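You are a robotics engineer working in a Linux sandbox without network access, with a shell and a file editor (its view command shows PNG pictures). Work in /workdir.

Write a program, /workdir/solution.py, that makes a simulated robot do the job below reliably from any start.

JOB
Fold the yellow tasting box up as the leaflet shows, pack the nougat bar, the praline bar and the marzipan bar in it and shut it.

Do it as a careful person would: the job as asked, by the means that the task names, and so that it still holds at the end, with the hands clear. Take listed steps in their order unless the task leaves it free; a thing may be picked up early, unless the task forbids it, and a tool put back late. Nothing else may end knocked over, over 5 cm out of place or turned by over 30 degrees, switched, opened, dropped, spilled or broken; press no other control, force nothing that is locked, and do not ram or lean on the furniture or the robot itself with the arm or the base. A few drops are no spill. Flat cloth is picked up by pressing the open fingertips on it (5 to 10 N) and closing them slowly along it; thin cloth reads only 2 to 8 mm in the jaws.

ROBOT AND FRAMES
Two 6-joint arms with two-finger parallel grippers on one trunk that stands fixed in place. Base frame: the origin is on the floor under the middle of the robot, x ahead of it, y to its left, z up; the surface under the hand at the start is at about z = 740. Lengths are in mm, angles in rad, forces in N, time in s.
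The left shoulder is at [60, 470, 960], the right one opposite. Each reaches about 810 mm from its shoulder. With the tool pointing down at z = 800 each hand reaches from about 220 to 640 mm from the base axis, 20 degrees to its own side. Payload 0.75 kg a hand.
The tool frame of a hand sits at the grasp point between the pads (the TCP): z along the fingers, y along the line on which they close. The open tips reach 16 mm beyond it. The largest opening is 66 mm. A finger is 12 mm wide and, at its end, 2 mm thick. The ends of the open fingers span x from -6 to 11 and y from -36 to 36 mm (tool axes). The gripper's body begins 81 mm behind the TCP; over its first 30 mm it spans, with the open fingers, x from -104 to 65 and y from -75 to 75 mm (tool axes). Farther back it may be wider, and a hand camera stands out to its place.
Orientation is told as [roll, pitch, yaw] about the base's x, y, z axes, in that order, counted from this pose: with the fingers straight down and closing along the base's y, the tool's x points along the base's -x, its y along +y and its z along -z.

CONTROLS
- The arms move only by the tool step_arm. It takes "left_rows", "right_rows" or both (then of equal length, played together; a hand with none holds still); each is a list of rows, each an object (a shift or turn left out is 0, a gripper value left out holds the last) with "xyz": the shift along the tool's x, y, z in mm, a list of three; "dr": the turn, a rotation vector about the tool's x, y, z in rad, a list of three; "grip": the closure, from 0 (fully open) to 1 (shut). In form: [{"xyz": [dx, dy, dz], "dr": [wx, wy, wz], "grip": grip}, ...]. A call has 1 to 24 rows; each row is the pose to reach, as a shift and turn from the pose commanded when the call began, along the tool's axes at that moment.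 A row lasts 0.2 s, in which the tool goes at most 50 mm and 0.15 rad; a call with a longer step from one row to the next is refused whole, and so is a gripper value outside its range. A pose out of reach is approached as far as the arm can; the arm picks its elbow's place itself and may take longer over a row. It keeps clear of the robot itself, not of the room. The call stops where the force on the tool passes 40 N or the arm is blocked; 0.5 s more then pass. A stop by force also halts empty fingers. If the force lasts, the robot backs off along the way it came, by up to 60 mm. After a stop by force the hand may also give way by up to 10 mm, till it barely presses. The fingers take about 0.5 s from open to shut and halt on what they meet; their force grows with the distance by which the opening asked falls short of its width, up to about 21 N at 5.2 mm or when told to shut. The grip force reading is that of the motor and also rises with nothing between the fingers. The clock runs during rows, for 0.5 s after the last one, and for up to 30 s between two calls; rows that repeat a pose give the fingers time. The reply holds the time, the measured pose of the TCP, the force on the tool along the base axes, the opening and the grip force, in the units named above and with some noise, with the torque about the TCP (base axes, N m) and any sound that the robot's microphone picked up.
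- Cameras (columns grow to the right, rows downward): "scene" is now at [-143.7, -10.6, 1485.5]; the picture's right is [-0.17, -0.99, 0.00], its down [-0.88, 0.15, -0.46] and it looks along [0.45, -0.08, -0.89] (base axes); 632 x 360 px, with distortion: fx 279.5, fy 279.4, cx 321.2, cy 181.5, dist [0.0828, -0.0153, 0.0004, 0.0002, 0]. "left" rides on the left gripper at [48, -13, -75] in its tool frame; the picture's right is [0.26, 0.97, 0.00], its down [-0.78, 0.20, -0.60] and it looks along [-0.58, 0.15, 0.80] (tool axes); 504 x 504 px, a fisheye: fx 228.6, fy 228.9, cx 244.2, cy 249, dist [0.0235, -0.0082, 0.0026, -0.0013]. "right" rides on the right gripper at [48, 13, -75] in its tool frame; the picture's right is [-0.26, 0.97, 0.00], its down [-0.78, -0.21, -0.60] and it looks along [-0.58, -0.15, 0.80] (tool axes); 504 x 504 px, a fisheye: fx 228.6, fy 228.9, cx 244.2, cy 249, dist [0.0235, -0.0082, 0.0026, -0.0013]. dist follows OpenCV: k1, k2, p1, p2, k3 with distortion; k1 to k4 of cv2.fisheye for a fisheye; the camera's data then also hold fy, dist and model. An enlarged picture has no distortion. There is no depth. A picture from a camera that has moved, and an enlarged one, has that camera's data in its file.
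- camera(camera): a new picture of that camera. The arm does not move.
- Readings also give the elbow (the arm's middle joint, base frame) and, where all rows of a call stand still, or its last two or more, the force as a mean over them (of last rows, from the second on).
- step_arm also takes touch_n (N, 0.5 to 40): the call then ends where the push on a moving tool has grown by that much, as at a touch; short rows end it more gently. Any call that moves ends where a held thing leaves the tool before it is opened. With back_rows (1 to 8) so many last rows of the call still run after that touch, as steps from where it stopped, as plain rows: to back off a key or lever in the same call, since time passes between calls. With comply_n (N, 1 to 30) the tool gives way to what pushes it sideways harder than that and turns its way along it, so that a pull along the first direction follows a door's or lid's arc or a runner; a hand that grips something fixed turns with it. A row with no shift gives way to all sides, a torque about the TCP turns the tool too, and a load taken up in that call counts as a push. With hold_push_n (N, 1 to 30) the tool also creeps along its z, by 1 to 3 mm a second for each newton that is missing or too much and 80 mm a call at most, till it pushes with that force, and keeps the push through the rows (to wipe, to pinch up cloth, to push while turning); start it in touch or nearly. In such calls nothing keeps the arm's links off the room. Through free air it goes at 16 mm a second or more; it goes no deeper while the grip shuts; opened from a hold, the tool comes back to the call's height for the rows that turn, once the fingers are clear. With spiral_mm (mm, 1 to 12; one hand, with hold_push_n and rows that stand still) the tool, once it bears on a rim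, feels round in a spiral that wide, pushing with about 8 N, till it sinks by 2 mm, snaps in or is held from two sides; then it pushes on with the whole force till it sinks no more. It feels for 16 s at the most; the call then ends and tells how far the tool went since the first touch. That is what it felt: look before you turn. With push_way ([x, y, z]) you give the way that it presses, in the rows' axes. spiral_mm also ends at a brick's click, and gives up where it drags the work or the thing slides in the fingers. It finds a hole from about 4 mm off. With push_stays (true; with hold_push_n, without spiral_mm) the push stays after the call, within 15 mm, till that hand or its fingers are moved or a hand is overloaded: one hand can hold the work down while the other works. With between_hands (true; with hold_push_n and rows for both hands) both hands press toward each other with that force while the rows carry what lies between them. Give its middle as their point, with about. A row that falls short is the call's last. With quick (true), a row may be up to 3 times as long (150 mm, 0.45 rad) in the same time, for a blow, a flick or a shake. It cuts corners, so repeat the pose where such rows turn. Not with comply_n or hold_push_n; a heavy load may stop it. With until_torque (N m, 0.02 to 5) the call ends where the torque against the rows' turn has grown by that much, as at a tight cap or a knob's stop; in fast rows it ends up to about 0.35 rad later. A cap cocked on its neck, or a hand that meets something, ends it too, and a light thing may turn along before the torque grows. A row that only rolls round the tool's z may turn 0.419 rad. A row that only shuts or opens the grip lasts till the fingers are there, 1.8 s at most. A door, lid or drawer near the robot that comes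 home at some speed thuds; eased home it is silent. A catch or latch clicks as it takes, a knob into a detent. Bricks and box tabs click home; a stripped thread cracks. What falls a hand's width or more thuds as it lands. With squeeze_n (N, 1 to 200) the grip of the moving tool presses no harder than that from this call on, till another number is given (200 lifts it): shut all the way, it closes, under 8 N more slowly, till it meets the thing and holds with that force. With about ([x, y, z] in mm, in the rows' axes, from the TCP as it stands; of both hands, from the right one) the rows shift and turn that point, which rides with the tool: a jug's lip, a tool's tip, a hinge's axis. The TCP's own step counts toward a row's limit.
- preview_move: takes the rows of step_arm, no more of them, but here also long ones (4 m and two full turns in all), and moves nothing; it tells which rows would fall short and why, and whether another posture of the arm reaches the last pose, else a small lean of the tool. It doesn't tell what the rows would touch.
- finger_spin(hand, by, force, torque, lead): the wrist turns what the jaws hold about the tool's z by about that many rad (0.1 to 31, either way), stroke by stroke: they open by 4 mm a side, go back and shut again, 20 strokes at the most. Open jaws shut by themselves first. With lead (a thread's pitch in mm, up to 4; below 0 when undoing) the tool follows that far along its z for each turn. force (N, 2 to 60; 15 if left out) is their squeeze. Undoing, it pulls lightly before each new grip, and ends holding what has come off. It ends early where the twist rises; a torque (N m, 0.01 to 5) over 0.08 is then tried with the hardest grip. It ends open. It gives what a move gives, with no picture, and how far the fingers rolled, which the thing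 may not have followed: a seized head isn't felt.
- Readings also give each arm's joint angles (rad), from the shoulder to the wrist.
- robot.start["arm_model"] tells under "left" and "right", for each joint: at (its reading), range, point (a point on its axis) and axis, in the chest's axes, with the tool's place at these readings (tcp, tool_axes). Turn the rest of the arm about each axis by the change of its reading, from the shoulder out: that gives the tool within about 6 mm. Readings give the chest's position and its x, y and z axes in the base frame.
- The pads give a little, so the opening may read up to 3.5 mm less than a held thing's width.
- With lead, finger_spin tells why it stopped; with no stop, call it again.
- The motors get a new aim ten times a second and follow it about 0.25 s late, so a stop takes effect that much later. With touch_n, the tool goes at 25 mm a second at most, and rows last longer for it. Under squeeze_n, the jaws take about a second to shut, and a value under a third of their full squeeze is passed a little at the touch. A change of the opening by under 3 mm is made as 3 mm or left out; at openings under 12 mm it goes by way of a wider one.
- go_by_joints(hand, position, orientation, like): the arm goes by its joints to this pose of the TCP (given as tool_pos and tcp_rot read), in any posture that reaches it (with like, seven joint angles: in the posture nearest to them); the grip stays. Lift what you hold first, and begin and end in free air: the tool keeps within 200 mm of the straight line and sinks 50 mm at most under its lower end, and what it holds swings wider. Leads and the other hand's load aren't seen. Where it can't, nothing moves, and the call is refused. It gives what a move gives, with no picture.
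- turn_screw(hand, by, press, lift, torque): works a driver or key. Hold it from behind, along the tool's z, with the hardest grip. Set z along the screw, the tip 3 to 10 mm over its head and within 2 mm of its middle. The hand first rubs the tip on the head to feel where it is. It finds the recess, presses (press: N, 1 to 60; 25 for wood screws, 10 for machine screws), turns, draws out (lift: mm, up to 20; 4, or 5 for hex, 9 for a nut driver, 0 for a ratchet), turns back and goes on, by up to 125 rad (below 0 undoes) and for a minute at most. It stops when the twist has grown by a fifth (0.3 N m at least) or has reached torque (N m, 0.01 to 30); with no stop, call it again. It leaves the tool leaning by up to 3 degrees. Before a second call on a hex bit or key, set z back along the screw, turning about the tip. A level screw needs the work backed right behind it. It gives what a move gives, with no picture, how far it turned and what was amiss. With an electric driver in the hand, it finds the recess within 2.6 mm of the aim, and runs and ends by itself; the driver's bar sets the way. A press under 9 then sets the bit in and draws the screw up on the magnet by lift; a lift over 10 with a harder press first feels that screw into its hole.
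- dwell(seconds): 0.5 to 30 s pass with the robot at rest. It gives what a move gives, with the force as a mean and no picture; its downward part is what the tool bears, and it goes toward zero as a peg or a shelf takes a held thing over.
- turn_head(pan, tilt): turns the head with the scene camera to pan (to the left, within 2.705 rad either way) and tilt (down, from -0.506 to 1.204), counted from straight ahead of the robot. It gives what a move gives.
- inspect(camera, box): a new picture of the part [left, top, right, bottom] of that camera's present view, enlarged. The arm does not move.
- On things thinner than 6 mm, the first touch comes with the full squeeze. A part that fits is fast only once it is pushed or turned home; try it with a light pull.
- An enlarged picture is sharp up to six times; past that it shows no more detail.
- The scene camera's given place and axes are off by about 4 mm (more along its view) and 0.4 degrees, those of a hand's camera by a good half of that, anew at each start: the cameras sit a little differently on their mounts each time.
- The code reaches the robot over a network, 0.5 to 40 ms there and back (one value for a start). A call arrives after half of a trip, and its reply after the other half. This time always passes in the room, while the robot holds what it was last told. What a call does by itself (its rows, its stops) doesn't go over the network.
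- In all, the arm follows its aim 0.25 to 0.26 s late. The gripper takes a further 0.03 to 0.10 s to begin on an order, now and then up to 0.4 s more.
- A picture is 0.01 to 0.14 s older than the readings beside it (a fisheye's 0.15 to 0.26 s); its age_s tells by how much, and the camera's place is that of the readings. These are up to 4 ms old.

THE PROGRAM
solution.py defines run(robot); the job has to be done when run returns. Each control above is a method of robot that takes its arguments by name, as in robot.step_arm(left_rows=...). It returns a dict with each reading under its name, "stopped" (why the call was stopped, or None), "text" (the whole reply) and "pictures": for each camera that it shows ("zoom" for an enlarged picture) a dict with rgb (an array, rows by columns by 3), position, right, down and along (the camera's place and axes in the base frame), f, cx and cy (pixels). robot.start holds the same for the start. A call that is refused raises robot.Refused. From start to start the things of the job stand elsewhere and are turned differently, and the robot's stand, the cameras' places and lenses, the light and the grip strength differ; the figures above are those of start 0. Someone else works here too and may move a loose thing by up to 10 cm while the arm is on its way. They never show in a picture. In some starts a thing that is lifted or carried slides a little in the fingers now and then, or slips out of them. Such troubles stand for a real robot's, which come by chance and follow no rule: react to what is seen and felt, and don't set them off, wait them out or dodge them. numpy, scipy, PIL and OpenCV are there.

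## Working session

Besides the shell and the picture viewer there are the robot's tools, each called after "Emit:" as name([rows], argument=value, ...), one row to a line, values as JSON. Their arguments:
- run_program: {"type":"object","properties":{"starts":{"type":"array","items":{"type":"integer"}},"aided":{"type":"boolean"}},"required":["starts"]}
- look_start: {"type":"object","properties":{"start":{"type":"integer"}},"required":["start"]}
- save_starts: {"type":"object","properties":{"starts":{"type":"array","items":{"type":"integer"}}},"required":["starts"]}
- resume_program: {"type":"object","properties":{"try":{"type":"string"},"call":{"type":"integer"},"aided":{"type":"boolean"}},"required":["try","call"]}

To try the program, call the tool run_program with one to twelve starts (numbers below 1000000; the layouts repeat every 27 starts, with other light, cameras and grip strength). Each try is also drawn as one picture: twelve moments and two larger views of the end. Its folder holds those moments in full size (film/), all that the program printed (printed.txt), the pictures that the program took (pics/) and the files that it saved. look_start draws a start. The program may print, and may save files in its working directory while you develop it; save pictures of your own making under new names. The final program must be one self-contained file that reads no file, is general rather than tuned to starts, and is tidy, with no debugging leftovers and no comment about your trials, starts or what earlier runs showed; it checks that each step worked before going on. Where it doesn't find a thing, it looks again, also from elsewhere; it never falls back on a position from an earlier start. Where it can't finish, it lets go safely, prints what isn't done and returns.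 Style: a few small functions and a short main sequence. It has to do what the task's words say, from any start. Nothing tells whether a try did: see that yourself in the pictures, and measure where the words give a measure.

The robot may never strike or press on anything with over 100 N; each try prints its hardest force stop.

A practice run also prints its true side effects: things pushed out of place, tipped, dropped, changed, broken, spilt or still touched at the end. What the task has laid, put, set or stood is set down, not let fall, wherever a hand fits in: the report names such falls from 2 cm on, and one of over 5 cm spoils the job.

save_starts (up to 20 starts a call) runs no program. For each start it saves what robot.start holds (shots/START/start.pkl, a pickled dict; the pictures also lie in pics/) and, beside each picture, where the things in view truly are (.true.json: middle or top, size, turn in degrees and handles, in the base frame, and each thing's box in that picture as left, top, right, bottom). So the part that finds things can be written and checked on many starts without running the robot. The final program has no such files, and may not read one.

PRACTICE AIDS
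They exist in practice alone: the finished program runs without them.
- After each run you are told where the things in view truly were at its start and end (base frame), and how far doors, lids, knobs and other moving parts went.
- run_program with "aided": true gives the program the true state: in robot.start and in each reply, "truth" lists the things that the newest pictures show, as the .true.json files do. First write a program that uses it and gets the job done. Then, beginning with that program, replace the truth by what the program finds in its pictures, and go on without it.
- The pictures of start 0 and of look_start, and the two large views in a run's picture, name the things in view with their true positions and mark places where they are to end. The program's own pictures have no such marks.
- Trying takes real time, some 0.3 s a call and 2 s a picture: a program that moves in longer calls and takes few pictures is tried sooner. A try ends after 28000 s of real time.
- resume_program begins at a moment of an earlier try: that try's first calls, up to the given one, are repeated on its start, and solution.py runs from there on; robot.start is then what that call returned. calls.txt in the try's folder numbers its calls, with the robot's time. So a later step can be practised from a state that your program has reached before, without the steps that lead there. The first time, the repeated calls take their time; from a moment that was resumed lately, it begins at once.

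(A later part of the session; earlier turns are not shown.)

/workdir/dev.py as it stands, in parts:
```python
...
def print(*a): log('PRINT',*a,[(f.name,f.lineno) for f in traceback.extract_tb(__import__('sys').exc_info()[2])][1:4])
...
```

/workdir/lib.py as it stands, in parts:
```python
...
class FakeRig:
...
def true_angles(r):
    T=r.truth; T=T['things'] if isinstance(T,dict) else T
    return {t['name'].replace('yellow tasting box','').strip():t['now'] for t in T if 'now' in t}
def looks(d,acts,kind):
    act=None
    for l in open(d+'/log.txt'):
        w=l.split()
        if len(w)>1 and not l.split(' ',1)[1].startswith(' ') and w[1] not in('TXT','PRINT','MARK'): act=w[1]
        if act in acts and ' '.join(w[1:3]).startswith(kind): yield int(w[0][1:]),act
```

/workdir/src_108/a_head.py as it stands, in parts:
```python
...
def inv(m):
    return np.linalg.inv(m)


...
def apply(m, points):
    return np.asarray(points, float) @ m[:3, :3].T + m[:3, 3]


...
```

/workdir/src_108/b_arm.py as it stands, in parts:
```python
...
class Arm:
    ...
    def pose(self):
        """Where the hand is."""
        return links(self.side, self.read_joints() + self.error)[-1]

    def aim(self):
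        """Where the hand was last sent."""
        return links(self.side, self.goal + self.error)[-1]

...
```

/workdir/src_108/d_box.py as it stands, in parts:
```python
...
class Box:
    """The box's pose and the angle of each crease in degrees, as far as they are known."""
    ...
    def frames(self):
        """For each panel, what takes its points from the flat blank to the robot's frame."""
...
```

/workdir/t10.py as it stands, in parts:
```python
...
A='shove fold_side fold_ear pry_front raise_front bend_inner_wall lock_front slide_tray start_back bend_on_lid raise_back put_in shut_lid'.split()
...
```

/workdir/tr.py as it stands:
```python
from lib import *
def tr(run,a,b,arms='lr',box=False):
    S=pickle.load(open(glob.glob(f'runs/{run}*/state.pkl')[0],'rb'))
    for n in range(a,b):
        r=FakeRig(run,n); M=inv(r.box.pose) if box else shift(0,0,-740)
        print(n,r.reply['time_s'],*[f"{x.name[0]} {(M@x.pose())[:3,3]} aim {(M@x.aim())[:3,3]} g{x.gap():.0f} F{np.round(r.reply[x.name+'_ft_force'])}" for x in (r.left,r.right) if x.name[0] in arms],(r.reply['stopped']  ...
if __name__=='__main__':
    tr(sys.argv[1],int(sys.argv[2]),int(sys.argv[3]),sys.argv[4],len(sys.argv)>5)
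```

```bash
cd /workdir; cat src/e_find.py; cat dev.py | head -150; cat last.sh
```

```text
# ---------------------------------------------------------------- finding things

MIDDLE = np.array([0, 50, 0])  # of the flat blank, in the box's frame
BAR = np.array([(x, y, z) for x in (-17.3, 17.3) for y in (-31.3, 31.3) for z in (0.7, 19.3)])  # the rounded corners
WRAPPERS = {"nougat": (-0.8, -0.42, 0), "praline": (0, -0.8, -0.62), "marzipan": (-0.45, 0, -0.1)}  # log colours


def on_table(x, y, degrees=0):
    return shift(x, y, TABLE) @ spin(Z, degrees)


def scene_view(rig, point=(450, 0, TABLE), half=640):
    """An enlarged scene picture that shows `half` mm to either side of a point."""
    local = apply(inv(camera_pose(rig.scene)), point)
    middle, size = project(rig.scene, local), np.array([1, 0.6]) * half * rig.scene["f"] / local[2]
    picture = rig.call("inspect", camera="scene", box=[*(middle - size), *(middle + size)])["pictures"]["zoom"]
    return View(picture, shift(rig.lift * Z) @ camera_pose(picture))


def hand_view(arm):
    view = View(arm.rig.call("camera", camera=arm.name)["pictures"][arm.name], arm.pose() @ arm.mount)
    for side in 1, -1:
        corners = view.pixels(apply(arm.pose(), (FINGER + arm.gap() / 2 * Y) * [1, side, 1]))
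        view.hidden |= (cv2.fillPoly(np.uint8(view.hidden), [cv2.convexHull(np.int32(corners))], 1) > 0) & ~view.card
    return view


def search_box(view, box, ranges=None):
    """Tries the box all over the table, folded as it may be, and leaves it as it fits the picture best."""
    cover = cv2.blur(np.float32(view.card + 0.4 * view.hidden), (7, 7))
    places = np.mgrid[250:680:14, -350:350:14, TABLE:TABLE + 1].reshape(3, -1).T
    shapes = [(lid_down, box.angles) for lid_down in {False, box.angles["back wall"] > 20}]
    for share in (0.1, 0.4, 0.65, 0.9) if ranges else ():
        shapes.append((False, {**box.angles, **{name: r[int(share * len(r))] for name, r in ranges.items()}}))
    last, expected, fits = box.pose, box.angles, []
    for box.lid_down, box.angles in shapes:
        points, tries = apply(inv(box.pose), box.outlines()[0][::8]) - MIDDLE, [(1, last)]
        for yaw in range(0, 360, 8):
            scores = sample(cover, view.pixels(places[:, None] + apply(spin(Z, yaw), points))).mean(1)
            tries.append((scores.max(), shift(places[scores.argmax()]) @ spin(Z, yaw) @ shift(-MIDDLE)))
        for _, box.pose in sorted(tries, key=lambda t: -t[0])[:8]:
            fit_box(view, box, slip=20)
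            doubt = 1 + 0.4 * (box.pose[:3, 0] @ last[:3, 0] < 0) + 0.3 * (box.angles is not expected)
            fits.append((view.misfit(box) * doubt, box.pose, box.lid_down, box.angles))
    _, box.pose, box.lid_down, box.angles = min(fits, key=lambda f: f[0])


def measure(view, box, ranges):
    """Tries the named creases at all the given angles and leaves them where they fit the picture best."""
    moving = MOVES[:, [NAMES.index(name) - 1 for name in ranges]].any(1)
    expected = np.array([box.angles[name] for name in ranges])

    def cost(angles):
        box.angles.update(zip(ranges, angles))
        m = view.match(box, view.blur + 1)
        own, good = moving[m.panels] & ~m.covered, m.found & (np.abs(m.misses) < view.blur)
        return (view.misfit(box) / 12 - (own & good).sum() + 0.3 * (own & ~good).sum()
                + 0.05 * np.abs(angles - expected).sum())

    box.angles.update(zip(ranges, min(product(*ranges.values()), key=cost)))


def survey(rig, ranges=None):
    """Finds the box with the scene camera and measures the named creases. The flat blank tells the camera's height."""
    box, pose, angles = rig.box, rig.box.pose, dict(rig.box.angles)
    for demand in 0.45, 0.45, 0.15:
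        points = box.outlines()[0]
        view = scene_view(rig, (points.min(0) + points.max(0)) / 2 - 15 * X, 320)
        height = view.pose[2, 3]
        fit_box(view, box, slip=10, rise=6 if max(box.angles.values()) < 1 else 0.01)
        if ranges:
            measure(view, box, ranges)
        fit_box(view, box, bend=box.play(), reaches=(12, 8, 5, 3, 3))
        if view.agrees(box, demand):
            rig.lift += view.pose[2, 3] - height
            return
        box.pose, box.angles = pose, dict(angles)
        search_box(scene_view(rig), box, ranges)
    raise Trouble("the box is not found")


def look(arm, slip=4.0, ranges=None):
    """Corrects the hand's place against the box by the hand's own camera, and measures the named creases."""
    box, view = arm.rig.box, hand_view(arm)
    before = arm.error, box.pose, dict(box.angles)
    if ranges:
        fit_box(view, box, arm, slip)
        measure(view, box, ranges)
        arm.error, box.pose = before[:2]
        view.pose = arm.pose() @ arm.mount
    fit_box(view, box, arm, slip, box.play(), reaches=(30, 20, 12, 8, 5, 3, 3))
    if not view.agrees(box):
        arm.error, box.pose, box.angles = before
        raise Trouble("the box is not as it was")


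def fit_bar(view, outline, rise):
    """The bar whose shape fits an outline in the picture, and by how many mm it misses it.

    `rise` tells how far in mm the camera's height may be off.
    """
    ways = np.array([(np.cos(a), np.sin(a)) for a in np.arange(16) * np.pi / 8]).T
    seen = (outline @ ways).max(0)
    scale = 50 / (seen[:8] + seen[8:]).mean()

    def pose(p):
        return shift(0, 0, p[3]) @ on_table(*p[:3])

    def misses(p):
        return np.r_[((view.pixels(apply(pose(p), BAR)) @ ways).max(0) - seen) * scale, p[3] / rise]

    start = least_squares(lambda p: view.pixels([*p, TABLE + 10]) - outline.mean(0), view.pose[:2, 3] + 1).x
    best = min((least_squares(misses, [*start, yaw, 0]) for yaw in (0, 60, 120)), key=lambda fit: fit.cost)
    return pose(best.x), np.sqrt(best.cost / 8)


def find_bar(view, name, near=(450, 0), within=560, rise=0.1):
    """The pose of a bar that the picture shows near a place, or None."""
    table = np.median(view.rgb[~view.hidden & (view.yellow < 0.45)], 0) + 1
    hue = np.log(view.rgb * table.mean() / table + 12)
    hue, wrapper = hue - hue.mean(2, keepdims=True), WRAPPERS[name] - np.mean(WRAPPERS[name])
    along = hue @ unit(wrapper)
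    mask = fill_gaps((along > 0.3 * np.linalg.norm(wrapper)) & (along > 0.8 * np.linalg.norm(hue, axis=2)), 5)
    blobs = cv2.findContours(np.uint8(mask), cv2.RETR_EXTERNAL, cv2.CHAIN_APPROX_NONE)[0]
    fits = [fit_bar(view, blob[:, 0], rise) for blob in sorted(blobs, key=len)[-8:] if len(blob) > 40]
    fits = [(miss, pose) for pose, miss in fits if miss < 3.5 and np.linalg.norm(pose[:2, 3] - near) < within]
    return min(fits, key=lambda f: f[0])[1] if fits else None


def in_the_way(x, y):
    """Whether the box or the hands will pass low over a point of the table."""
    return ((abs(y) < 130) | (abs(y) < 205) & (x < 590) | (np.hypot(x - 420, y) < 225)
            | (abs(x - 385) < 45) & (y > -240) & (y < 275))


def free_spot(view, near, barred=lambda x, y: False):
    """A place on bare table for a bar, in easy reach and not far from `near`."""
    x, y, z = np.mgrid[250:750:4, -620:620:4, TABLE:TABLE + 1][..., 0]
    logs = np.log(sample(view.picture["rgb"], view.pixels(np.stack([x, y, z], -1))).astype(np.float32) + 12)
    slope = cv2.morphologyEx(cv2.blur(logs, (3, 3)), cv2.MORPH_GRADIENT, np.ones((3, 3))).mean(2)
    plain = slope < max(0.05, 3 * np.median(slope))
    patches = cv2.connectedComponents(np.uint8(plain), connectivity=4)[1]
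    table = patches == np.bincount(patches[plain & (abs(y) < 400) & (x < 650)]).argmax()
    room = 4 * cv2.distanceTransform(np.pad(np.uint8(table & (barred(x, y) == 0)), 1), cv2.DIST_L2, 5)[1:-1, 1:-1]
    room[(np.hypot(x - 60, abs(y) - 470) > 550) | (near[1] * np.sign(y) < -80)] = 0
    best = np.argmax(10 * np.minimum(room, 70) - np.hypot(x - near[0], y - near[1]))
    require(room.flat[best] > 35, "there is no room to put a bar down")
    return on_table(x.flat[best], y.flat[best])

# ---------------------------------------------------------------- DEV ONLY
import pickle, copy, time, traceback
np.set_printoptions(precision=1,suppress=True,linewidth=200)
_L=open('log.txt','w'); _S={}; _N=[0]; _T0=time.time()
def log(*a): _L.write(f'#{_N[0]} '+' '.join(str(x) for x in a)+'\n'); _L.flush()
_call=Rig.call
def _c(self,control,**k):
    r=_call(self,control,**k); _N[0]+=1
    if r.get('pictures'): self.picsum=int(list(r['pictures'].values())[0]['rgb'].sum())
    if control=='dwell' and 'truth' in self.robot.start: _keep(self); peek(self)
    if 'truth' in r and r.get('pictures'): self.truth=r['truth']
    for l in r['text'].split('\n'):
        if any(w in l for w in('sound','heard','short','click','clear')): log('TXT',l)
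    _keep(self)
    return r
Rig.call=_c
def _keep(rig):
    st={k:v for k,v in rig.__dict__.items() if k not in('robot','left','right','arms','reply','view')}
    if st.get('scene'): st['scene']={k:v for k,v in st['scene'].items() if k!='rgb'}
    if isinstance(st.get('box'),Box): st['box']=dict(st['box'].__dict__)
    _S[_N[0]]=copy.deepcopy((st,[{k:v for k,v in a.__dict__.items() if k!='rig'} for a in(rig.left,rig.right)],{k:v for k,v in rig.reply.items() if k not in('pictures','truth')}))
def mark(rig,tag=''):
    _keep(rig); log('MARK',tag,'t',rig.reply['time_s'],'real',int(time.time()-_T0))
def resume(robot,run,n):
    import glob
    st,arms,reply=pickle.load(open(glob.glob(f'/workdir/runs/{run}*/state.pkl')[0],'rb'))[n]
    rig=Rig.__new__(Rig); rig.lift=0; rig.__dict__.update(st); rig.robot=robot; rig.reply=reply; _N[0]=n
    if isinstance(st.get('box'),dict): rig.box=Box.__new__(Box); rig.box.lid_down=False; rig.box.locked=st['box']['angles']['inner wall']>75; rig.box.__dict__.update(st['box'])
    for nm,d in zip(('left','right'),arms):
        a=Arm.__new__(Arm); a.__dict__.update(d); a.rig=rig; setattr(rig,nm,a); a.__dict__.setdefault('strain',np.zeros(6)); a.__dict__.setdefault('opening',a.gap())
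        if 'unsure' not in d: a.unsure=True; a.friction=FRICTION.copy()
    rig.arms=rig.left,rig.right
    return rig
def truth(rig,tag=''):
    T=getattr(rig,'truth',None) or rig.robot.start.get('truth')
    if T is None: return
    if isinstance(T,dict): T=T['things']
    o=[];A={}
    for t in T:
        n=t['name'].replace('yellow tasting box','').strip()
        if n=='': o.append(f"{t['centre'][0]:.0f},{t['centre'][1]:.0f},{t['yaw']:.0f}"+(f" tilt {t['tilt']}" if t['tilt'] else '')); A['box']=t
        elif 'now' in t:
            A[n]=t['now']
            if abs(t['now'])>1.5: o.append(f"{short(n)}={t['now']:.0f}")
    log('  TRUE',tag,' '.join(o)); return A
def show(arm,B,tag='',part=(0,0,0)):
    log(tag,arm.name,'at',apply(inv(B)@arm.pose(),part),'aim',apply(inv(B)@arm.aim(),part),'gap',arm.gap())
def zoom(rig,p,w=70):
    if not hasattr(rig,'P'): rig.P={k:v for k,v in rig.call('camera',camera='scene')['pictures']['scene'].items() if k!='rgb'}
    P=rig.P; d=np.array(p)-P['position']; z=d@P['along']
    u,v=P['cx']+P['f']*(d@P['right'])/z, P['cy']+P['f']*(d@P['down'])/z
    return rig.call('inspect',camera='scene',box=[u-w,v-w*.57,u+w,v+w*.57])['pictures']['zoom']
_run=run
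def run(robot):
    try: experiment(robot)
    except Exception: log('EXC',[(f.name,f.lineno) for f in traceback.extract_tb(__import__('sys').exc_info()[2])][1:],repr(__import__('sys').exc_info()[1])[:300])
    pickle.dump(_S,open('state.pkl','wb'))

def short(n): return {'right side':'RS','left side':'LS','lid':'lid','lid flap':'flap'}.get(n) or ''.join(w[0] for w in n.split()).upper()
def state(box): return f"{box.pose[0,3]:.0f},{box.pose[1,3]:.0f},{np.degrees(np.arctan2(box.pose[1,0],box.pose[0,0])):.0f} "+' '.join(f'{short(k)}={v:.0f}' for k,v in box.angles.items() if abs(v)>3)
def overlay(view,m):
    im=view.picture['rgb'].copy()
    for p,g in zip(m.pixels,m.good): cv2.circle(im,tuple(int(round(v)) for v in p),1,(0,0,255) if g else (255,0,0),-1)
    cv2.imwrite(f'v{_N[0]:03d}.jpg',im[:,:,::-1])
def adopt(rig):
    A=truth(rig)
    for k,v in A.items():
        if k in rig.box.angles: rig.box.angles[k]=v

def tbars(rig):
    T=rig.truth; T=T['things'] if isinstance(T,dict) else T
    return ' '.join(f"{t['name'][:3]}({t['centre'][0]:.0f},{t['centre'][1]:.0f},{t['centre'][2]:.0f},{t['yaw']:.0f}{',tilt%d'%t['tilt'] if t['tilt'] else ''})" for t in T if 'bar' in t['name'])
def diff(rig):
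    T=getattr(rig,'truth',None)
    if T is None: return state(rig.box)
    T=T['things'] if isinstance(T,dict) else T; o=[]; box=rig.box
    for t in T:
        n=t['name'].replace('yellow tasting box','').strip()
        if n=='': o.append(f"{t['centre'][0]:.0f},{t['centre'][1]:.0f},{t['yaw']:.0f}"+(f" tilt{t['tilt']}" if t['tilt'] else '')+f" d({box.pose[0,3]-t['centre'][0]:.0f},{box.pose[1,3]-t['centre'][1]:.0f},{(np.degrees(np.arctan2(box.pose[1,0],box.pose[0,0]))-t['yaw']+180)%360-180:.0f})")
        elif 'now' in t and n in box.angles:
            a,b=t['now'],box.angles[n]; last=_last.get(n,0)
            if abs(a-b)>6: o.append(f"{short(n)}={a:.0f}/{b:.0f}")
            elif abs(a-last)>3: o.append(f"{short(n)}={a:.0f}")
            else: continue
            _last[n]=a
    return ' '.join(o)
_last={}; _q=[]
_agrees=View.agrees
def _ag(view,box,*a):
    ok=_agrees(view,box,*a); a=view.misfit(box)/((view.shape(box)&view.card).sum()+1); _q.append(f'{a:.2f}'+'!'*(not ok)); _q.append(view)
    if a>0.12 or not ok: pickle.dump((view.picture,view.pose,dict(box.__dict__)),open(f'bad{_N[0]}.pkl','wb'))
    return ok
View.agrees=_ag
def _flush(rig,tag):
    r=[x for x in _q[::2]]; v=_q[-1] if _q else None; _q.clear()
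    if v is not None:
        try:
            m=v.match(rig.box,3); m.good=m.found&(np.abs(m.misses)<1.5); overlay(v,m)
        except Trouble: pass
    log(tag,*r,diff(rig)); _keep(rig)
_look=look
def look(arm,*a,**k):
    p=arm.pose(); _keep(arm.rig); _S[-_N[0]-1]=_S[_N[0]]
    try: _look(arm,*a,**k)
    finally: _flush(arm.rig,f' look {arm.name[0]} {(arm.pose()-p)[:3,3].round().astype(int).tolist()}'.replace(', ',','))
_survey=survey
def survey(rig,*a):
    try: _survey(rig,*a)
    finally: _flush(rig,' survey')
_attempt=attempt
FAILS=[2]
def attempt(rig,action,*a):
    assert FAILS[0]>0,'too many failures'
    log(action.__name__,*[getattr(x,'name',x) for x in a if not isinstance(x,np.ndarray)]); _near[0]=(999,''); ok=_attempt(rig,action,*a)
    if _near[0][0]<15: log('  peek NEAR',*_near[0])
    FAILS[0]-=not ok
    return ok
_print=print
def print(*a): log('PRINT',*a,[(f.name,f.lineno) for f in traceback.extract_tb(__import__('sys').exc_info()[2])][1:4])
_locate=locate_bar
def locate_bar(rig,name):
    b=_locate(rig,name)
    if name=='nougat' or hasattr(rig,'verbose'): log(' bar',name,b[:2,3].round(),tbars(rig) if hasattr(rig,'truth') else '')
    return b
def peek(rig,tag=''):
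    rig.call('camera',camera='scene'); log('  peek',tag,diff(rig))
def steps(rig,a,b):
    for i in range(a,b): STEPS[i](rig); mark(rig,f'after {i} {STEPS[i].__name__}')
def where_from(robot,*cands):
    """cands: (run, call); picks the one whose time matches"""
    t=robot.start.get('time_s') or float(re.search(r'time_s: ([\d.]+)',robot.start['text'])[1])
    def gap(c):
        return abs(pickle.load(open(f'/workdir/runs/{c[0]}/state.pkl','rb'))[c[1]][2]['time_s']-t)
    return resume(robot,*min(cands,key=gap))

def tip(arm,part=(0,0,0)): return str(apply(inv(arm.rig.box.pose)@arm.pose(),part).round().astype(int).tolist()).replace(' ','')
_hold=hold
def hold(arm,*a,**k): _hold(arm,*a,**k); log('  held',a[:2],tip(arm))
def ftip(f):
    p=apply(inv(f.box.pose)@f.arm.pose(),f.part(f.arm.gap()))-f.origin; q=apply(inv(f.box.pose)@f.arm.aim(),f.part(f.arm.opening))-f.origin
    return f'({p@f.out:.0f},{p[2]:.0f}) aim ({q@f.out:.0f},{q[2]:.0f})'
VERB=[0]
_fm=Finger.move
def _fmove(self,*a,**k):
    _fm(self,*a,**k)
    if VERB[0]: log('   f',ftip(self))
Finger.move=_fmove

def _boxes(g):
#!/bin/sh
# last.sh RUN [from-call] [to-call]: logs of all starts of a run
cd /workdir; for r in runs/$1*; do echo; echo "== $r"; awk -v n=${2:-0} -v m=${3:-9999} '{c=substr($1,2)+0; if (c>=n && c<=m) print}' $r/log.txt | sed -E 's/ d\(-?[0-4],-?[0-4],-?[0-2]\)//; s/  +/ /g' | awk '{ if ($2=="f") printf " %s/%s", $3,$5; else if ($2=="look"||$2=="held"||$2=="peek"||$2=="survey") { $1=""; printf " |%s",$0 } else printf "\n%s",$0}' | cut -c1-${W:-420}; done
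```

```bash
cd /workdir; W=260 ./last.sh 109_start67 60 201 | head -70
```

```text
== runs/109_start67
 | survey 0.01 376,1,-90
#64 bar nougat [ 391. -406.] nou(388,-400,750,-141) pra(542,-318,750,-65) mar(591,279,750,-104)
#66 MARK after 1 lay_out t 83.0 real 91
#66 fold_side right | look l [0,-2,1] 0.01 376,1,-90 | held (-103, 0) [-102,1,5] | look r [1,1,-2] 0.01 376,1,-90 d(-5,-3,-0) (43,2)/(43,-1) (35,2)/(37,-1) (34,2)/(37,5) (25,56)/(28,56) (53,56)/(55,55) (51,9)/(50,10) (27,6)/(26,7) | held (-38, 20) [-38,19,5] |
#105 fold_side right | look l [1,0,-1] 0.01 378,5,-90 | held (-103, 0) [-102,1,4] | look r [2,2,5] 0.06 378,5,-90 tilt10 LS=10 (44,6)/(43,-1) (21,12)/(37,4) (22,12)/(37,5) (14,58)/(28,56) (54,54)/(55,55) (51,9)/(50,10) (33,8)/(26,7) | held (-38, 20) [-38,21,4]
#129 PRINT fold_side: the box is not as it was [('fold_side', 1038), ('look', 1670), ('look', 749)] | survey 0.02 378,16,-91
#138 slide | look r [0,-2,-6] 0.00 378,16,-91 | survey 0.02 374,2,-89
#149 fold_side right | look l [1,-1,1] 0.01 374,2,-89 | held (-103, 0) [-102,1,4] | look r [2,1,6] 0.06 374,2,-89 tilt10 LS=10 (44,6)/(43,-1) (22,12)/(37,4) (21,13)/(37,5) (13,58)/(28,56) (55,55)/(55,55) (51,9)/(50,10) (30,8)/(26,7) | held (-38, 20) [-38,20,5]
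#173 PRINT fold_side: the box is not as it was [('fold_side', 1038), ('look', 1670), ('look', 749)] | survey 0.02 374,3,-89
#182 fold_side right | look l [0,0,0] 0.01 374,3,-89 | held (-103, 0) [-101,0,5] | look r [1,-4,3] 0.06 374,3,-89 tilt8 LS=8
#190 PRINT fold_side: a move fell short: stopped in row 7 (right hand): the force on the tool passed its limit at 40 N (the readings are from after the stop); the commanded pose is now the measured one [('fold_side', 1030), ('pry', 990), ('feel_table', 979)] |
#201 EXC [('experiment', 1740), ('steps', 1694), ('fold_sides', 1498), ('fold', 1466), ('persist', 1461)] Trouble('fold_side has failed four times')
```

```bash
cd /workdir; awk '{c=substr($1,2)+0; if (c>=66 && c<=130) print}' runs/109_start67/log.txt | cut -c1-200; grep -h "survey" runs/108_*/log.txt runs/109_*/log.txt | grep -o "RS=[0-9/]*" | sort | uniq -c | sort -k2 | awk '{printf "%s:%s ",$2,$1}'
```

```text
#66 MARK after 1 lay_out t 83.0 real 91
#66 fold_side right
#68  look l [0,-2,1] 0.01 376,1,-90 d(-3,-1,1)
#70   held (-103, 0) [-102,1,5]
#73  look r [1,1,-2] 0.01 376,1,-90 d(-5,-3,-0)
#74    f (43,2) aim (43,-1)
#75    f (35,2) aim (37,-1)
#76    f (34,2) aim (37,5)
#78    f (25,56) aim (28,56)
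#79    f (53,56) aim (55,55)
#81    f (51,9) aim (50,10)
#82    f (27,6) aim (26,7)
#86   held (-38, 20) [-38,19,5]
#87  look r [-1,-1,-1] 0.01 377,3,-91 d(-7,-4,-0) RS=11 LS=15
#88    f (24,13) aim (23,15)
#101   peek  378,6,-90 d(-8,-7,-1) RS=135/15
#105  survey 0.02 378,5,-90 d(-0,-3,-1) RS=80
#105 fold_side right
#107  look l [1,0,-1] 0.01 378,5,-90 d(-2,-2,0)
#109   held (-103, 0) [-102,1,4]
#112  look r [2,2,5] 0.06 378,5,-90 tilt10 d(-2,-1,1) LS=10
#113    f (44,6) aim (43,-1)
#114    f (21,12) aim (37,4)
#115    f (22,12) aim (37,5)
#117    f (14,58) aim (28,56)
#118    f (54,54) aim (55,55)
#120    f (51,9) aim (50,10)
#121    f (33,8) aim (26,7)
#128   held (-38, 20) [-38,21,4]
#129  look r [0,0,0] 0.27! 377,16,-91 d(-1,-12,2) RS=80/11 LS=15
#129 PRINT fold_side: the box is not as it was [('fold_side', 1038), ('look', 1670), ('look', 749)]
RS=78:1 RS=80:1 RS=81:6 RS=82:17 RS=83:4 RS=84:2 RS=88:1 RS=90:4 
```

```bash
cd /workdir; W=330 ./last.sh 109_start61 330 700 | grep -v "^#[0-9]* bar" | head -70
```

```text
== runs/109_start61
 | survey 0.03 385,-53,0 d(2,-7,0) WT=76/88 IW=103/91
#333 MARK after 5 fold_back t 566.7 real 704
#333 bend_on_lid left lid flap 95 (0, 162) 90 | look r [-1,0,0] 0.01 385,-53,0 d(2,-6,-0) BW=38 WT=76/88 IW=103/91 (17,2)/(12,5) | look l [-1,-1,0] 0.01 389,-43,1 tilt35 d(-1,-14,-1) flap=30 BW=35 IW=103/91 WT=76/88 (10,3)/(14,1) (17,14)/(18,15) | peek 389,-44,1 tilt35 d(-1,-13,-1) flap=96/30 IW=103/91 WT=76/88 | survey 0.03 389
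#360 slide | look r [1,-1,0] 0.03 389,-44,1 tilt35 d(-1,-17,-1) WT=76/88 IW=103/91 | survey 0.03 389,-56,1 d(1,-7,0) WT=76/88 IW=103/91
#366 slide | look r [-2,-1,-2] 0.03 389,-56,1 d(1,-7,0) WT=76/88 IW=103/91 | survey 0.02 362,8,-91 d(2,-6,0)
#380 bend_on_lid left left lid wing 155 (30, 156) 165 | look r [3,-1,4] 0.03 362,8,-91 d(2,-5,0) WT=74/88 IW=104/91 (19,3)/(12,5) | look l [2,4,1] 0.01 371,-10,-88 tilt34 d(-8,-1,0) LLW=23 IW=104/91 WT=74/88 (16,4)/(14,1) (19,8)/(18,15) (16,13)/(18,15) | peek 372,-10,-88 tilt34 d(-9,-1,0) LLW=164/25 IW=104/91 WT=74/88 | survey 0
#414 bend_on_lid right right lid wing 155 (14, 156) 28 | look l [-2,-2,-3] 0.01 360,-10,-88 WT=74/88 IW=104/91 (13,3)/(12,5) | look r [3,-2,3] 0.02 369,0,-86 tilt35 d(-7,-6,-1) RLW=10/19 IW=104/91 WT=74/88 (24,3)/(14,1) (22,8)/(18,15) (19,14)/(18,15) | peek 368,1,-86 tilt35 d(-6,-7,-1) RLW=153/19 IW=104/91 WT=74/88 | peek NEAR 8
#444 MARK after 6 fold_lid t 742.0 real 956
#447 slide | look r [-4,-1,-3] 0.03 368,1,-86 tilt35 d(-10,-7,1) WT=74/88 IW=104/91 RLW=89/113 | survey 0.03 356,0,-86 d(2,-6,1) RLW=89/112
#453 put_in nougat 45 | look r [5,0,2] 0.01 356,0,-86 d(-1,-9,1) RLW=89/112 WT=74/88 IW=104/91 | survey 0.03 356,-2,-86 d(2,-6,0) RLW=89/112
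#481 put_in praline 0 | look r [3,0,0] 0.02 356,-2,-86 d(-1,-9,0) RLW=89/112 WT=74/88 IW=104/91 | survey 0.04 356,-3,-86 d(2,-6,0) RLW=89/112
#512 put_in marzipan -45
#522 PRINT put_in: the bar is not in the hand [('put_in', 1390), ('lift_over', 1366), ('carry', 1309)] | survey 0.04 356,-3,-86 d(2,-6,0) RLW=89/112 WT=74/88
#538 put_in marzipan -45 | look l [-1,0,4] 0.02 356,-3,-86 WT=74/88 IW=104/91 | survey 0.05 356,-2,-85 d(1,-6,0) RLW=89/112 WT=74/88
#569 MARK after 7 fill t 878.3 real 1141
#569 slide | look r [-4,2,-4] 0.04 356,-2,-85 d(1,-7,-0) WT=74/88 IW=104/91 | survey 0.06 381,-51,-1 d(2,-6,1) WT=73/88 IW=106/91 RLW=89/98
#581 shut_lid | look r [0,3,2] 0.03 381,-51,-1 d(1,-7,0) WT=73/88 IW=106/91 | look l [3,4,-1] 0.05 380,-51,-1 d(2,-9,0) WT=82/88 IW=97 RLW=89/98 | look l [-2,-3,-2] 0.02 379,-51,-1 d(2,-6,0) lid=41 BW=91 LBE=90/84 RBE=90 RLW=89/98 | look r [2,-1,0] 0.03 380,-52,0 d(2,-5,0) lid=74 flap=51 RLW=89/98 | survey 0.10 380,-58,1 d(2,-7,
#614 shut_lid | look r [-1,2,-2] 0.12 380,-58,1 d(2,-8,-1) flap=29/86 RLW=89/98 LBE=85 RBE=85 | look l [0,0,0] 0.19! 380,-58,1 d(2,-8,-1) WT=90 IW=91 BW=52 RLW=89/98
#621 PRINT shut_lid: the box is not as it was [('shut_lid', 1253), ('approach', 838), ('look', 1670)] | survey 0.10 379,-58,1 d(1,-7,-0) flap=29/86
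#631 slide | look r [-2,-1,-2] 0.07 379,-58,1 d(2,-6,1) flap=29/87 RLW=89/98 | survey 0.11 383,-51,-1 d(1,-6,0) WT=86 flap=29/87
#646 shut_lid | look r [2,2,1] 0.12 383,-51,-1 d(1,-7,0) flap=29/87 RLW=89/98 | look l [-4,7,-15] 0.15 383,-51,-1 d(1,-8,0) WT=90 RLW=89/98 | look l [0,0,0] 0.12! 382,-51,-1 d(2,-8,0) lid=65/35 flap=29/87 BW=67/87 RLW=89/98
#657 PRINT shut_lid: the box is not as it was [('shut_lid', 1256), ('look', 1670), ('look', 749)] | survey 0.10 381,-51,-1 d(2,-6,0) flap=29/87 lid=53
#667 shut_lid | look r [0,0,0] 0.12! 381,-51,-1 d(2,-6,0) flap=29/87 RLW=89/98
#670 PRINT shut_lid: the box is not as it was [('shut_lid', 1251), ('hold_front', 1141), ('approach', 838)] | survey 0.10 381,-51,-1 d(2,-6,0) flap=29/87
#680 EXC [('experiment', 1740), ('steps', 1694), ('shut', 1547), ('persist', 1461)] Trouble('shut_lid has failed four times')
```

```bash
cd /workdir; awk '{c=substr($1,2)+0; if (c>=581 && c<=615) print}' runs/109_start61/log.txt | cut -c1-200; python3 tr.py 109_start61 590 612 lr b; echo; for r in 109_start62 109_start84 109_start58; do n=$(grep "^#[0-9]* shut_lid" runs/$r/log.txt | head -1 | cut -d' ' -f1 | tr -d '#'); echo $r $n; python3 tr.py $r $((n+14)) $((n+27)) lr b; done
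```

```text
#581  survey 0.06 381,-51,-1 d(2,-6,1) WT=73/88 IW=106/91 RLW=89/98
#581 shut_lid
#584  look r [0,3,2] 0.03 381,-51,-1 d(1,-7,0) WT=73/88 IW=106/91
#589  look l [3,4,-1] 0.05 380,-51,-1 d(2,-9,0) WT=82/88 IW=97 RLW=89/98
#592  look l [-2,-3,-2] 0.02 379,-51,-1 d(2,-6,0) lid=41 BW=91 LBE=90/84 RBE=90 RLW=89/98
#599  look r [2,-1,0] 0.03 380,-52,0 d(2,-5,0) lid=74 flap=51 RLW=89/98
#614  survey 0.10 380,-58,1 d(2,-7,-0) flap=29/86 lid=53
#614 shut_lid
590 920.0 l [  3.3 192.3  30. ] aim [  0.  182.   31.7] g66 F[-12.  22.  22.] r [ -3.2 -41.9  39.4] aim [  0.3 -41.2  42. ] g0 F[10.  2. 20.] 
591 923.7 l [-6.7 56.8 61.6] aim [ 0.  57.5 69.1] g66 F[-6.  9.  4.] r [ -3.7 -41.8  39.7] aim [  0.3 -41.2  42. ] g0 F[ 9.  1. 20.] 
592 923.7 l [-7.  51.1 59.7] aim [-0.4 51.7 67.1] g66 F[-6.  9.  4.] r [ -2.5 -44.7  39.7] aim [  1.5 -44.2  42. ] g0 F[ 9.  1. 20.] 
593 925.3 l [-6.7 43.2 47.9] aim [-0.  43.4 54.1] g66 F[-7.  8.  4.] r [ -2.6 -44.7  39.7] aim [  1.5 -44.2  42. ] g0 F[ 9.  2. 21.] 
594 927.9 l [-5.6 42.9 48.5] aim [-0.  43.4 54.1] g66 F[-5.  8.  5.] r [   4.5 -137.9  123.6] aim [   1.5 -139.2  122. ] g0 F[ 6.  3. -6.] 
595 928.8 l [-5.5 39.5 40.5] aim [ 0.  36.4 50. ] g66 F[-8. 11.  3.] r [   3.9 -138.7  123.2] aim [   1.5 -139.2  122. ] g0 F[ 5.  3. -6.] 
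596 934.1 l [-5.5 39.5 40.4] aim [ 0.  36.4 50. ] g66 F[-7. 10.  4.] r [   1.5 -148.7  101.4] aim [   0.  -151.6   89.3] g0 F[-0. -1. -6.] 
597 936.7 l [-5.5 39.5 40.4] aim [ 0.  36.4 50. ] g66 F[-8. 10.  4.] r [   1.9 -150.9   92.1] aim [   0.  -151.6   89.3] g0 F[ 3.  1. -5.] 
598 938.4 l [-5.5 39.5 40.3] aim [ 0.  36.4 50. ] g66 F[-7. 10.  4.] r [ -0.4 -95.2  50.1] aim [  0.  -93.6  52.3] g0 F[-7. -6.  4.] 
599 938.4 l [-5.7 38.9 40.3] aim [-0.3 35.7 50. ] g66 F[-7. 10.  4.] r [ -1.  -97.1  50.4] aim [ -0.5 -95.5  52.6] g0 F[-7. -6.  4.] 
600 939.4 l [-5.7 38.9 40.3] aim [-0.3 35.7 50. ] g66 F[-8. 10.  4.] r [ -0.4 -84.   51.3] aim [  0.  -81.6  52.3] g0 F[-8. -6.  1.] 
601 940.5 l [-5.7 38.9 40.2] aim [-0.3 35.7 50. ] g66 F[-7. 10.  4.] r [ -3.4 -59.9  54.7] aim [  0.  -65.6  52.3] g0 F[ -7. -10.   4.] 
602 941.5 l [-3.4 41.  40. ] aim [-0.3 35.7 50. ] g66 F[-8. 15.  4.] r [  0.2 -52.3  53.4] aim [ -0.  -55.6  50.3] g0 F[ -9. -15.   9.] 
603 942.2 l [-1.3 42.6 40. ] aim [-0.3 35.7 50. ] g66 F[-8. 16.  7.] r [  2.9 -50.5  53.6] aim [  0.  -48.6  48.3] g0 F[-13. -21.  15.] 
604 942.9 l [-0.6 43.1 39.9] aim [-0.3 35.7 50. ] g66 F[-7. 17.  8.] r [  3.7 -49.9  53.2] aim [ -0.  -47.6  47.3] g0 F[-14. -25.  24.] 
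605 944.3 l [ 2.6 43.8 39.8] aim [-0.3 35.7 34. ] g66 F[-2.  4.  1.] r [  6.3 -53.2  51.9] aim [ -0.  -47.6  47.3] g0 F[ 3.  1. -0.] stopped in row 4 (right hand):
606 945.2 l [ 2.9 40.5 38.5] aim [-0.3 35.7 40.4] g66 F[-5. 19. 13.] r [  6.7 -53.6  51.8] aim [  6.3 -53.2  51.9] g0 F[ 3. -2. -0.] 
607 947.1 l [-4.9 34.3 35.2] aim [-0.3 35.7 40.4] g66 F[-6.  8.  5.] r [  1.  -59.2  52.1] aim [  0.  -61.6  48.3] g0 F[ 8.  7. -3.] 
608 948.2 l [-8.  32.5 33.8] aim [-0.3 35.7 40.4] g66 F[-4.  8.  6.] r [ -2.1 -89.5  70.3] aim [ -0.  -91.6  69.3] g0 F[ 8.  6. -6.] 
609 951.2 l [-7.2 32.3 28. ] aim [-0.3 35.7 29. ] g66 F[-1.  1. 14.] r [ -2.3 -89.9  70.4] aim [ -0.  -91.6  69.3] g0 F[ 8.  7. -6.] 
610 952.5 l [-5.  37.4 83.2] aim [-0.3 35.7 90. ] g66 F[-1.  0. -5.] r [ -3.2 -92.  129.7] aim [ -0.  -91.6 130.3] g0 F[-2. -2. -6.] 
611 955.5 l [-78.1 453.4 243.8] aim [-79.5 456.9 240. ] g66 F[ 7. -3.  1.] r [ -83.4 -342.8  246.1] aim [ -83.1 -343.1  240. ] g0 F[8. 4. 2.] 

109_start62 569
583 939.8 l [-2.2 37.9 46.4] aim [ 0.  36.4 50. ] g66 F[-9. 11.  3.] r [   2.6 -147.5   99.2] aim [   0.  -151.6   89.3] g0 F[-1. -1. -7.] 
584 942.3 l [-2.3 37.9 46.4] aim [ 0.  36.4 50. ] g66 F[-8. 13.  3.] r [   2.9 -150.6   90.6] aim [   0.  -151.6   89.3] g0 F[ 1. -1. -6.] 
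585 944.1 l [-2.3 37.9 46.3] aim [ 0.  36.4 50. ] g66 F[-8. 11.  3.] r [  1.5 -93.3  52.8] aim [  0.  -93.6  52.3] g0 F[-7. -7.  3.] 
586 944.1 l [-2.7 39.6 46.3] aim [-0.4 38.1 50. ] g66 F[-8. 11.  3.] r [  1.6 -85.4  60.7] aim [  0.1 -85.7  60.2] g0 F[-7. -7.  3.] 
587 944.9 l [-2.7 39.5 46.3] aim [-0.4 38.1 50. ] g66 F[-8. 12.  2.] r [  1.2 -82.3  53.4] aim [ -0.  -81.6  52.3] g0 F[-8. -6.  2.] 
588 946.1 l [-2.5 39.  47.3] aim [-0.4 38.1 50. ] g66 F[-7. 12.  9.] r [ -2.3 -63.2  49.4] aim [  0.  -65.6  52.3] g0 F[ -7. -13.  -2.] 
589 947.2 l [-2.5 39.  47.3] aim [-0.4 38.1 50. ] g66 F[-5. 11.  7.] r [ -2.8 -48.8  52.5] aim [  0.  -55.6  50.3] g0 F[ -5. -10.   2.] 
590 948.2 l [-2.4 39.1 47.1] aim [-0.4 38.1 50. ] g66 F[-5. 10.  3.] r [ -0.7 -48.1  50. ] aim [ -0.  -48.6  48.3] g0 F[ -8. -11.   2.] 
591 948.9 l [-2.8 39.4 46.7] aim [-0.4 38.1 50. ] g66 F[-5.  9.  3.] r [ -0.9 -48.1  47.1] aim [  0.  -47.6  47.3] g0 F[-8. -9.  4.] 
592 950.3 l [-3.  36.  37.9] aim [-0.4 38.1 34. ] g66 F[ 4.  5. 15.] r [ -0.3 -50.   43.8] aim [  0.  -47.6  47.3] g0 F[ -5. -10.   1.] 
593 952.9 l [-8.2 35.5 29. ] aim [-0.4 38.1 34. ] g66 F[1. 1. 6.] r [  0.6 -60.9  46.5] aim [  0.  -61.6  48.3] g0 F[ 8.  7. -6.] 
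594 954.0 l [-8.4 35.4 28.7] aim [-0.4 38.1 34. ] g66 F[2. 1. 5.] r [ -0.7 -92.3  68.6] aim [  0.  -91.6  69.3] g0 F[ 8.  6. -6.] 
595 956.7 l [-7.1 38.6 24.1] aim [-0.4 38.1 29. ] g66 F[-8.  5. 11.] r [ -0.4 -93.   68.4] aim [  0.  -91.6  69.3] g0 F[ 8.  8. -6.] 
109_start84 517
531 839.8 l [-3.6 35.6 44.4] aim [ 0.  36.4 50. ] g66 F[-8. 10.  4.] r [   2.3 -141.4  125.8] aim [   0.7 -139.5  122. ] g0 F[ 7.  3. -8.] 
532 845.1 l [-3.6 35.6 44.4] aim [ 0.  36.4 50. ] g66 F[-7.  9.  3.] r [   1.8 -149.4  100.5] aim [  -0.  -151.6   89.3] g0 F[ 0. -0. -6.] 
533 847.6 l [-3.6 35.6 44.4] aim [ 0.  36.4 50. ] g66 F[-7.  9.  4.] r [   0.4 -152.9   92.3] aim [  -0.  -151.6   89.3] g0 F[ 0. -1. -6.] 
534 849.4 l [-3.6 35.6 44.4] aim [ 0.  36.4 50. ] g66 F[-6.  9.  2.] r [ -0.6 -95.5  50.9] aim [  0.  -93.6  52.3] g0 F[-7. -5.  3.] 
535 849.4 l [-3.6 37.3 44.4] aim [ 0.  38.1 50. ] g66 F[-6.  9.  2.] r [ -1.1 -89.4  52. ] aim [ -0.6 -87.5  53.4] g0 F[-7. -5.  3.] 
536 850.2 l [-3.6 37.3 44.4] aim [ 0.  38.1 50. ] g66 F[-6.  9.  4.] r [ -1.6 -84.6  50.7] aim [ -0.  -81.6  52.3] g0 F[-7. -6.  2.] 
537 851.3 l [-3.5 37.3 44.7] aim [ 0.  38.1 50. ] g66 F[-6. 11.  8.] r [ -3.  -65.3  47.3] aim [  0.  -65.6  52.3] g0 F[ -6. -12.  -1.] 
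538 852.2 l [-3.1 37.2 45.2] aim [ 0.  38.1 50. ] g66 F[-6.  9.  4.] r [ -2.4 -50.1  52.9] aim [ -0.  -55.6  50.3] g0 F[ -9. -11.   1.] 
539 853.1 l [-2.6 37.7 45.1] aim [ 0.  38.1 50. ] g66 F[-5.  9.  4.] r [ -0.8 -47.9  51.2] aim [  0.  -48.6  48.3] g0 F[ -7. -10.   4.] 
540 853.8 l [-2.6 37.9 44.8] aim [ 0.  38.1 50. ] g66 F[-4.  9.  4.] r [  0.2 -48.   47.3] aim [ -0.  -47.6  47.3] g0 F[ -7. -11.   4.] 
541 855.1 l [-1.4 36.  40.6] aim [ 0.  38.1 34. ] g66 F[-0. 12. 20.] r [  0.3 -50.1  43.7] aim [ -0.  -47.6  47.3] g0 F[ -4. -11.   1.] 
542 857.9 l [-9.3 33.2 27.7] aim [ 0.  38.1 34. ] g66 F[1. 2. 6.] r [  0.9 -62.7  49.3] aim [  0.  -61.6  48.3] g0 F[10.  8. -4.] 
543 859.0 l [-9.3 33.2 27.7] aim [ 0.  38.1 34. ] g66 F[-0.  2.  5.] r [  0.8 -91.4  70.7] aim [  0.  -91.6  69.3] g0 F[ 7.  6. -6.] 
109_start58 535
549 881.5 l [-6.6 36.4 45.8] aim [ 0.  36.4 50. ] g66 F[-9. 12.  4.] r [   1.  -138.8  124. ] aim [   1.  -138.3  122. ] g0 F[ 9.  5. -8.] 
550 886.8 l [-6.5 36.4 45.5] aim [ 0.  36.4 50. ] g66 F[-9. 11.  3.] r [   2.6 -148.6  100.8] aim [   0.  -151.6   89.3] g0 F[ 2. -0. -7.] 
551 889.4 l [-6.5 36.4 45.5] aim [ 0.  36.4 50. ] g66 F[-9. 12.  4.] r [   2.2 -151.8   92.2] aim [   0.  -151.6   89.3] g0 F[ 4.  2. -5.] 
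552 891.1 l [-6.5 36.4 45.5] aim [ 0.  36.4 50. ] g66 F[-8.  9.  4.] r [  0.4 -94.1  53.6] aim [  0.  -93.6  52.3] g0 F[-6. -7.  4.] 
553 891.1 l [-6.4 38.2 45.5] aim [ 0.1 38.3 50. ] g66 F[-8.  9.  4.] r [  1.  -88.1  55. ] aim [  0.6 -87.6  53.7] g0 F[-6. -7.  4.] 
554 891.9 l [-6.4 38.2 45.5] aim [ 0.1 38.3 50. ] g66 F[-8. 10.  4.] r [  1.  -83.3  53.4] aim [  0.  -81.6  52.3] g0 F[-9. -6.  2.] 
555 893.0 l [-6.3 38.3 45.8] aim [ 0.1 38.3 50. ] g66 F[-9. 13.  8.] r [ -2.5 -64.2  50.2] aim [ -0.  -65.6  52.3] g0 F[ -6. -13.   0.] 
556 893.9 l [-5.1 38.1 46.8] aim [ 0.1 38.3 50. ] g66 F[-6. 12.  8.] r [ -1.6 -56.4  46.9] aim [ -0.  -55.6  50.3] g0 F[ -8. -14.  -2.] 
557 894.6 l [-5.1 38.1 46.8] aim [ 0.1 38.3 50. ] g66 F[-6.  9.  9.] r [ -2.1 -49.1  47.6] aim [  0.  -48.6  48.3] g0 F[ -7. -12.   0.] 
558 895.5 l [-5.  38.2 46.8] aim [ 0.1 38.3 50. ] g66 F[-5. 10.  8.] r [ -1.9 -43.9  48. ] aim [ -0.  -47.6  47.3] g0 F[ -7. -10.   1.] 
559 896.8 l [-1.9 35.3 45.3] aim [ 0.1 38.3 34. ] g66 F[-1. 13. 22.] r [  1.7 -47.   46.9] aim [ -0.  -47.6  47.3] g0 F[ -4. -12.   1.] 
560 899.7 l [-9.5 33.7 29.4] aim [ 0.1 38.3 34. ] g66 F[ 3. -2.  6.] r [ -0.  -62.   47.6] aim [ -0.  -61.6  48.3] g0 F[10.  7. -5.] 
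561 900.9 l [-9.6 33.7 29.4] aim [ 0.1 38.3 34. ] g66 F[ 5. -0.  6.] r [  0.3 -92.4  69.4] aim [  0.  -91.6  69.3] g0 F[ 8.  7. -6.] 
```

```bash
cd /workdir; cat lib.py | head -60; cat tr.py; ls runs/109_start61 | head -20; ls runs/109_start61/pics | tail -5
```

```text
import glob,json,pickle,sys,copy,time
for _f in sorted(glob.glob('/workdir/src/*.py')): exec(compile(open(_f).read(),_f,'exec'))
np.set_printoptions(precision=1,suppress=True,linewidth=200)
def load(f):
    P=json.load(open(f+'.json')); P['rgb']=cv2.imread(f+'.png')[:,:,::-1].copy(); return P
def draw(view,m,s=1):
    im=cv2.resize(view.picture['rgb'],None,fx=s,fy=s)
    for p,g in zip(m.pixels,m.good): cv2.circle(im,tuple(int(round(v)) for v in (p+.5)*s-.5),1,(0,0,255) if g else (255,0,0),-1)
    return im
def save(ims,cols=2,name='m.png'):
    h=max(i.shape[0] for i in ims); w=max(i.shape[1] for i in ims)
    ims=[np.pad(i,((0,h-i.shape[0]),(0,w-i.shape[1]),(0,0))) for i in ims]; ims+=[ims[0]*0]*(-len(ims)%cols)
    cv2.imwrite(name,np.vstack([np.hstack(ims[i:i+cols]) for i in range(0,len(ims),cols)])[:,:,::-1])
def ang(box): return {k:round(v,1) for k,v in box.angles.items() if abs(v)>1.5}
def where(m): return np.array([m[0,3],m[1,3],np.degrees(np.arctan2(m[1,0],m[0,0]))])
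class FakeRig:
    def __init__(s,run,n):
        st,arms,s.reply=pickle.load(open(glob.glob(f'/workdir/runs/{run}*/state.pkl')[0],'rb'))[n]
        s.__dict__.update(st)
        if isinstance(st.get('box'),dict): s.box=Box.__new__(Box); s.box.lid_down=False; s.box.locked=st['box']['angles']['inner wall']>75; s.box.__dict__.update(st['box'])
        for nm,d in zip(('left','right'),arms):
            a=Arm.__new__(Arm); a.__dict__.update(d); a.rig=s; setattr(s,nm,a)
def picture(run,n,_c={}):
    d=glob.glob(f'/workdir/runs/{run}*')[0]
    if d not in _c: _c[d]={int(cv2.imread(f).sum()):f[:-4] for f in glob.glob(d+'/pics/*.png')}
    return load(_c[d][FakeRig(run,n).picsum])
def true_angles(r):
    T=r.truth; T=T['things'] if isinstance(T,dict) else T
    return {t['name'].replace('yellow tasting box','').strip():t['now'] for t in T if 'now' in t}
def looks(d,acts,kind):
    act=None
    for l in open(d+'/log.txt'):
        w=l.split()
        if len(w)>1 and not l.split(' ',1)[1].startswith(' ') and w[1] not in('TXT','PRINT','MARK'): act=w[1]
        if act in acts and ' '.join(w[1:3]).startswith(kind): yield int(w[0][1:]),act
from lib import *
def tr(run,a,b,arms='lr',box=False):
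    S=pickle.load(open(glob.glob(f'runs/{run}*/state.pkl')[0],'rb'))
    for n in range(a,b):
        r=FakeRig(run,n); M=inv(r.box.pose) if box else shift(0,0,-740)
        print(n,r.reply['time_s'],*[f"{x.name[0]} {(M@x.pose())[:3,3]} aim {(M@x.aim())[:3,3]} g{x.gap():.0f} F{np.round(r.reply[x.name+'_ft_force'])}" for x in (r.left,r.right) if x.name[0] in arms],(r.reply['stopped'] or '')[:30])
if __name__=='__main__':
    tr(sys.argv[1],int(sys.argv[2]),int(sys.argv[3]),sys.argv[4],len(sys.argv)>5)
bad412.pkl
bad621.pkl
bad654.pkl
bad657.pkl
bad670.pkl
calls.txt
film
film.png
log.txt
pics
printed.txt
solution.py
state.pkl
v020.jpg
v045.jpg
v047.jpg
v053.jpg
v055.jpg
v057.jpg
v063.jpg
720_zoom.png
723_right.json
723_right.png
734_zoom.json
734_zoom.png
```

```bash
cd /workdir; cat > t40.py <<'E'
from lib import *
for pat in sys.argv[1:]:
  for d in sorted(glob.glob(f'runs/{pat}*')):
    L=[n for n,a in looks(d,['shut_lid'],'look r')]
    if len(L)<2: continue
    n=L[1]; run=d[5:]; r=FakeRig(run+'/',n) if 0 else FakeRig(run,n); A=true_angles(r)
    b=Box(np.eye(4)); b.angles.update({k:A[k] for k in('back wall','lid','lid flap')}); t=apply(b.frames()['lid flap'],242*Y)
    e=apply(inv(r.box.pose)@r.box.frames()['lid flap'],242*Y); M=inv(r.box.pose)
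    print(run,'true',[round(A[k]) for k in('back wall','lid','lid flap')],t[1:],'est',[round(r.box.angles[k]) for k in('back wall','lid','lid flap')],e[1:],'left',apply(M@r.left.pose(),-33*Y)[1:],apply(M@r.left.aim(),-33*Y)[1:],'fr',(r.left.friction[:,[1,2,4]]*1e3).round().astype(int).tolist())
E
python3 t40.py 109 108
```

```text
109_start58 true [91, 68, 55] [-69.2  66. ] est [88, 64, 60] [-62.5  77.1] left [ 8.9 60.6] [ 9.1 65.5] fr [[-3, 1, 4], [-45, -10, -7]]
109_start61 true [91, 74, 51] [-72.4  52.4] est [95, 70, 55] [-74.4  50.5] left [ 9.6 55.4] [ 6.6 65.5] fr [[0, 0, 2], [-41, -5, -12]]
109_start62 true [91, 70, 58] [-69.3  58.1] est [85, 64, 65] [-57.6  80.9] left [10.4 61.5] [ 9.  65.5] fr [[-4, 1, 1], [-39, -13, -5]]
109_start81 true [91, 66, 55] [-68.4  69.3] est [92, 65, 57] [-68.9  67.9] left [ 6.3 60.6] [ 7.3 65.5] fr [[-2, -2, 5], [-40, -15, -4]]
109_start84 true [91, 71, 56] [-70.   57.4] est [89, 66, 63] [-64.  70.] left [ 8.1 59.6] [ 9.  65.5] fr [[-2, 1, 0], [-44, -10, -7]]
109_start86 true [91, 70, 56] [-69.7  60.3] est [88, 65, 64] [-62.2  73.6] left [12.8 59.1] [10.4 65.5] fr [[-3, 1, 3], [-43, -9, -8]]
109_start88 true [91, 70, 56] [-69.9  60.4] est [92, 68, 61] [-69.2  58.3] left [ 6.6 59.9] [ 7.1 65.5] fr [[-4, 0, 3], [-41, -9, -7]]
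109_start89 true [91, 71, 53] [-71.2  57.8] est [89, 67, 62] [-65.4  66.9] left [ 8.1 59.1] [ 5.8 65.5] fr [[-3, 2, 2], [-41, -12, -8]]
109_start91 true [91, 68, 57] [-68.8  63.5] est [92, 67, 59] [-69.   62.2] left [ 9.1 61. ] [ 8.1 65.5] fr [[-3, 3, 4], [-44, -11, -6]]
109_start92 true [91, 69, 57] [-69.   62.1] est [91, 63, 59] [-66.7  72.3] left [ 7.2 61.3] [ 8.2 65.5] fr [[-4, 1, 3], [-42, -13, -5]]
109_start94 true [91, 71, 55] [-70.7  57.6] est [86, 63, 61] [-58.9  82.6] left [11.5 59. ] [ 9.5 65.5] fr [[-2, -1, 6], [-41, -13, -7]]
108_start31 true [91, 65, 46] [-69.7  76.6] est [103, 54, 58] [-75.8  65.9] left [ 1.1 63.3] [ 2.7 65.5] fr [[-2, 2, 3], [-42, -13, -6]]
108_start34 true [91, 65, 50] [-69.3  73.2] est [92, 63, 58] [-67.1  72. ] left [ 8.3 63.7] [ 9.  65.5] fr [[-5, 2, 4], [-41, -12, -6]]Traceback (most recent call last):
  File "/workdir/t40.py", line 7, in <module>
    b=Box(np.eye(4)); b.angles.update({k:A[k] for k in('back wall','lid','lid flap')}); t=apply(b.frames()['lid flap'],242*Y)
                                         ~^^^
KeyError: 'lid flap'
```

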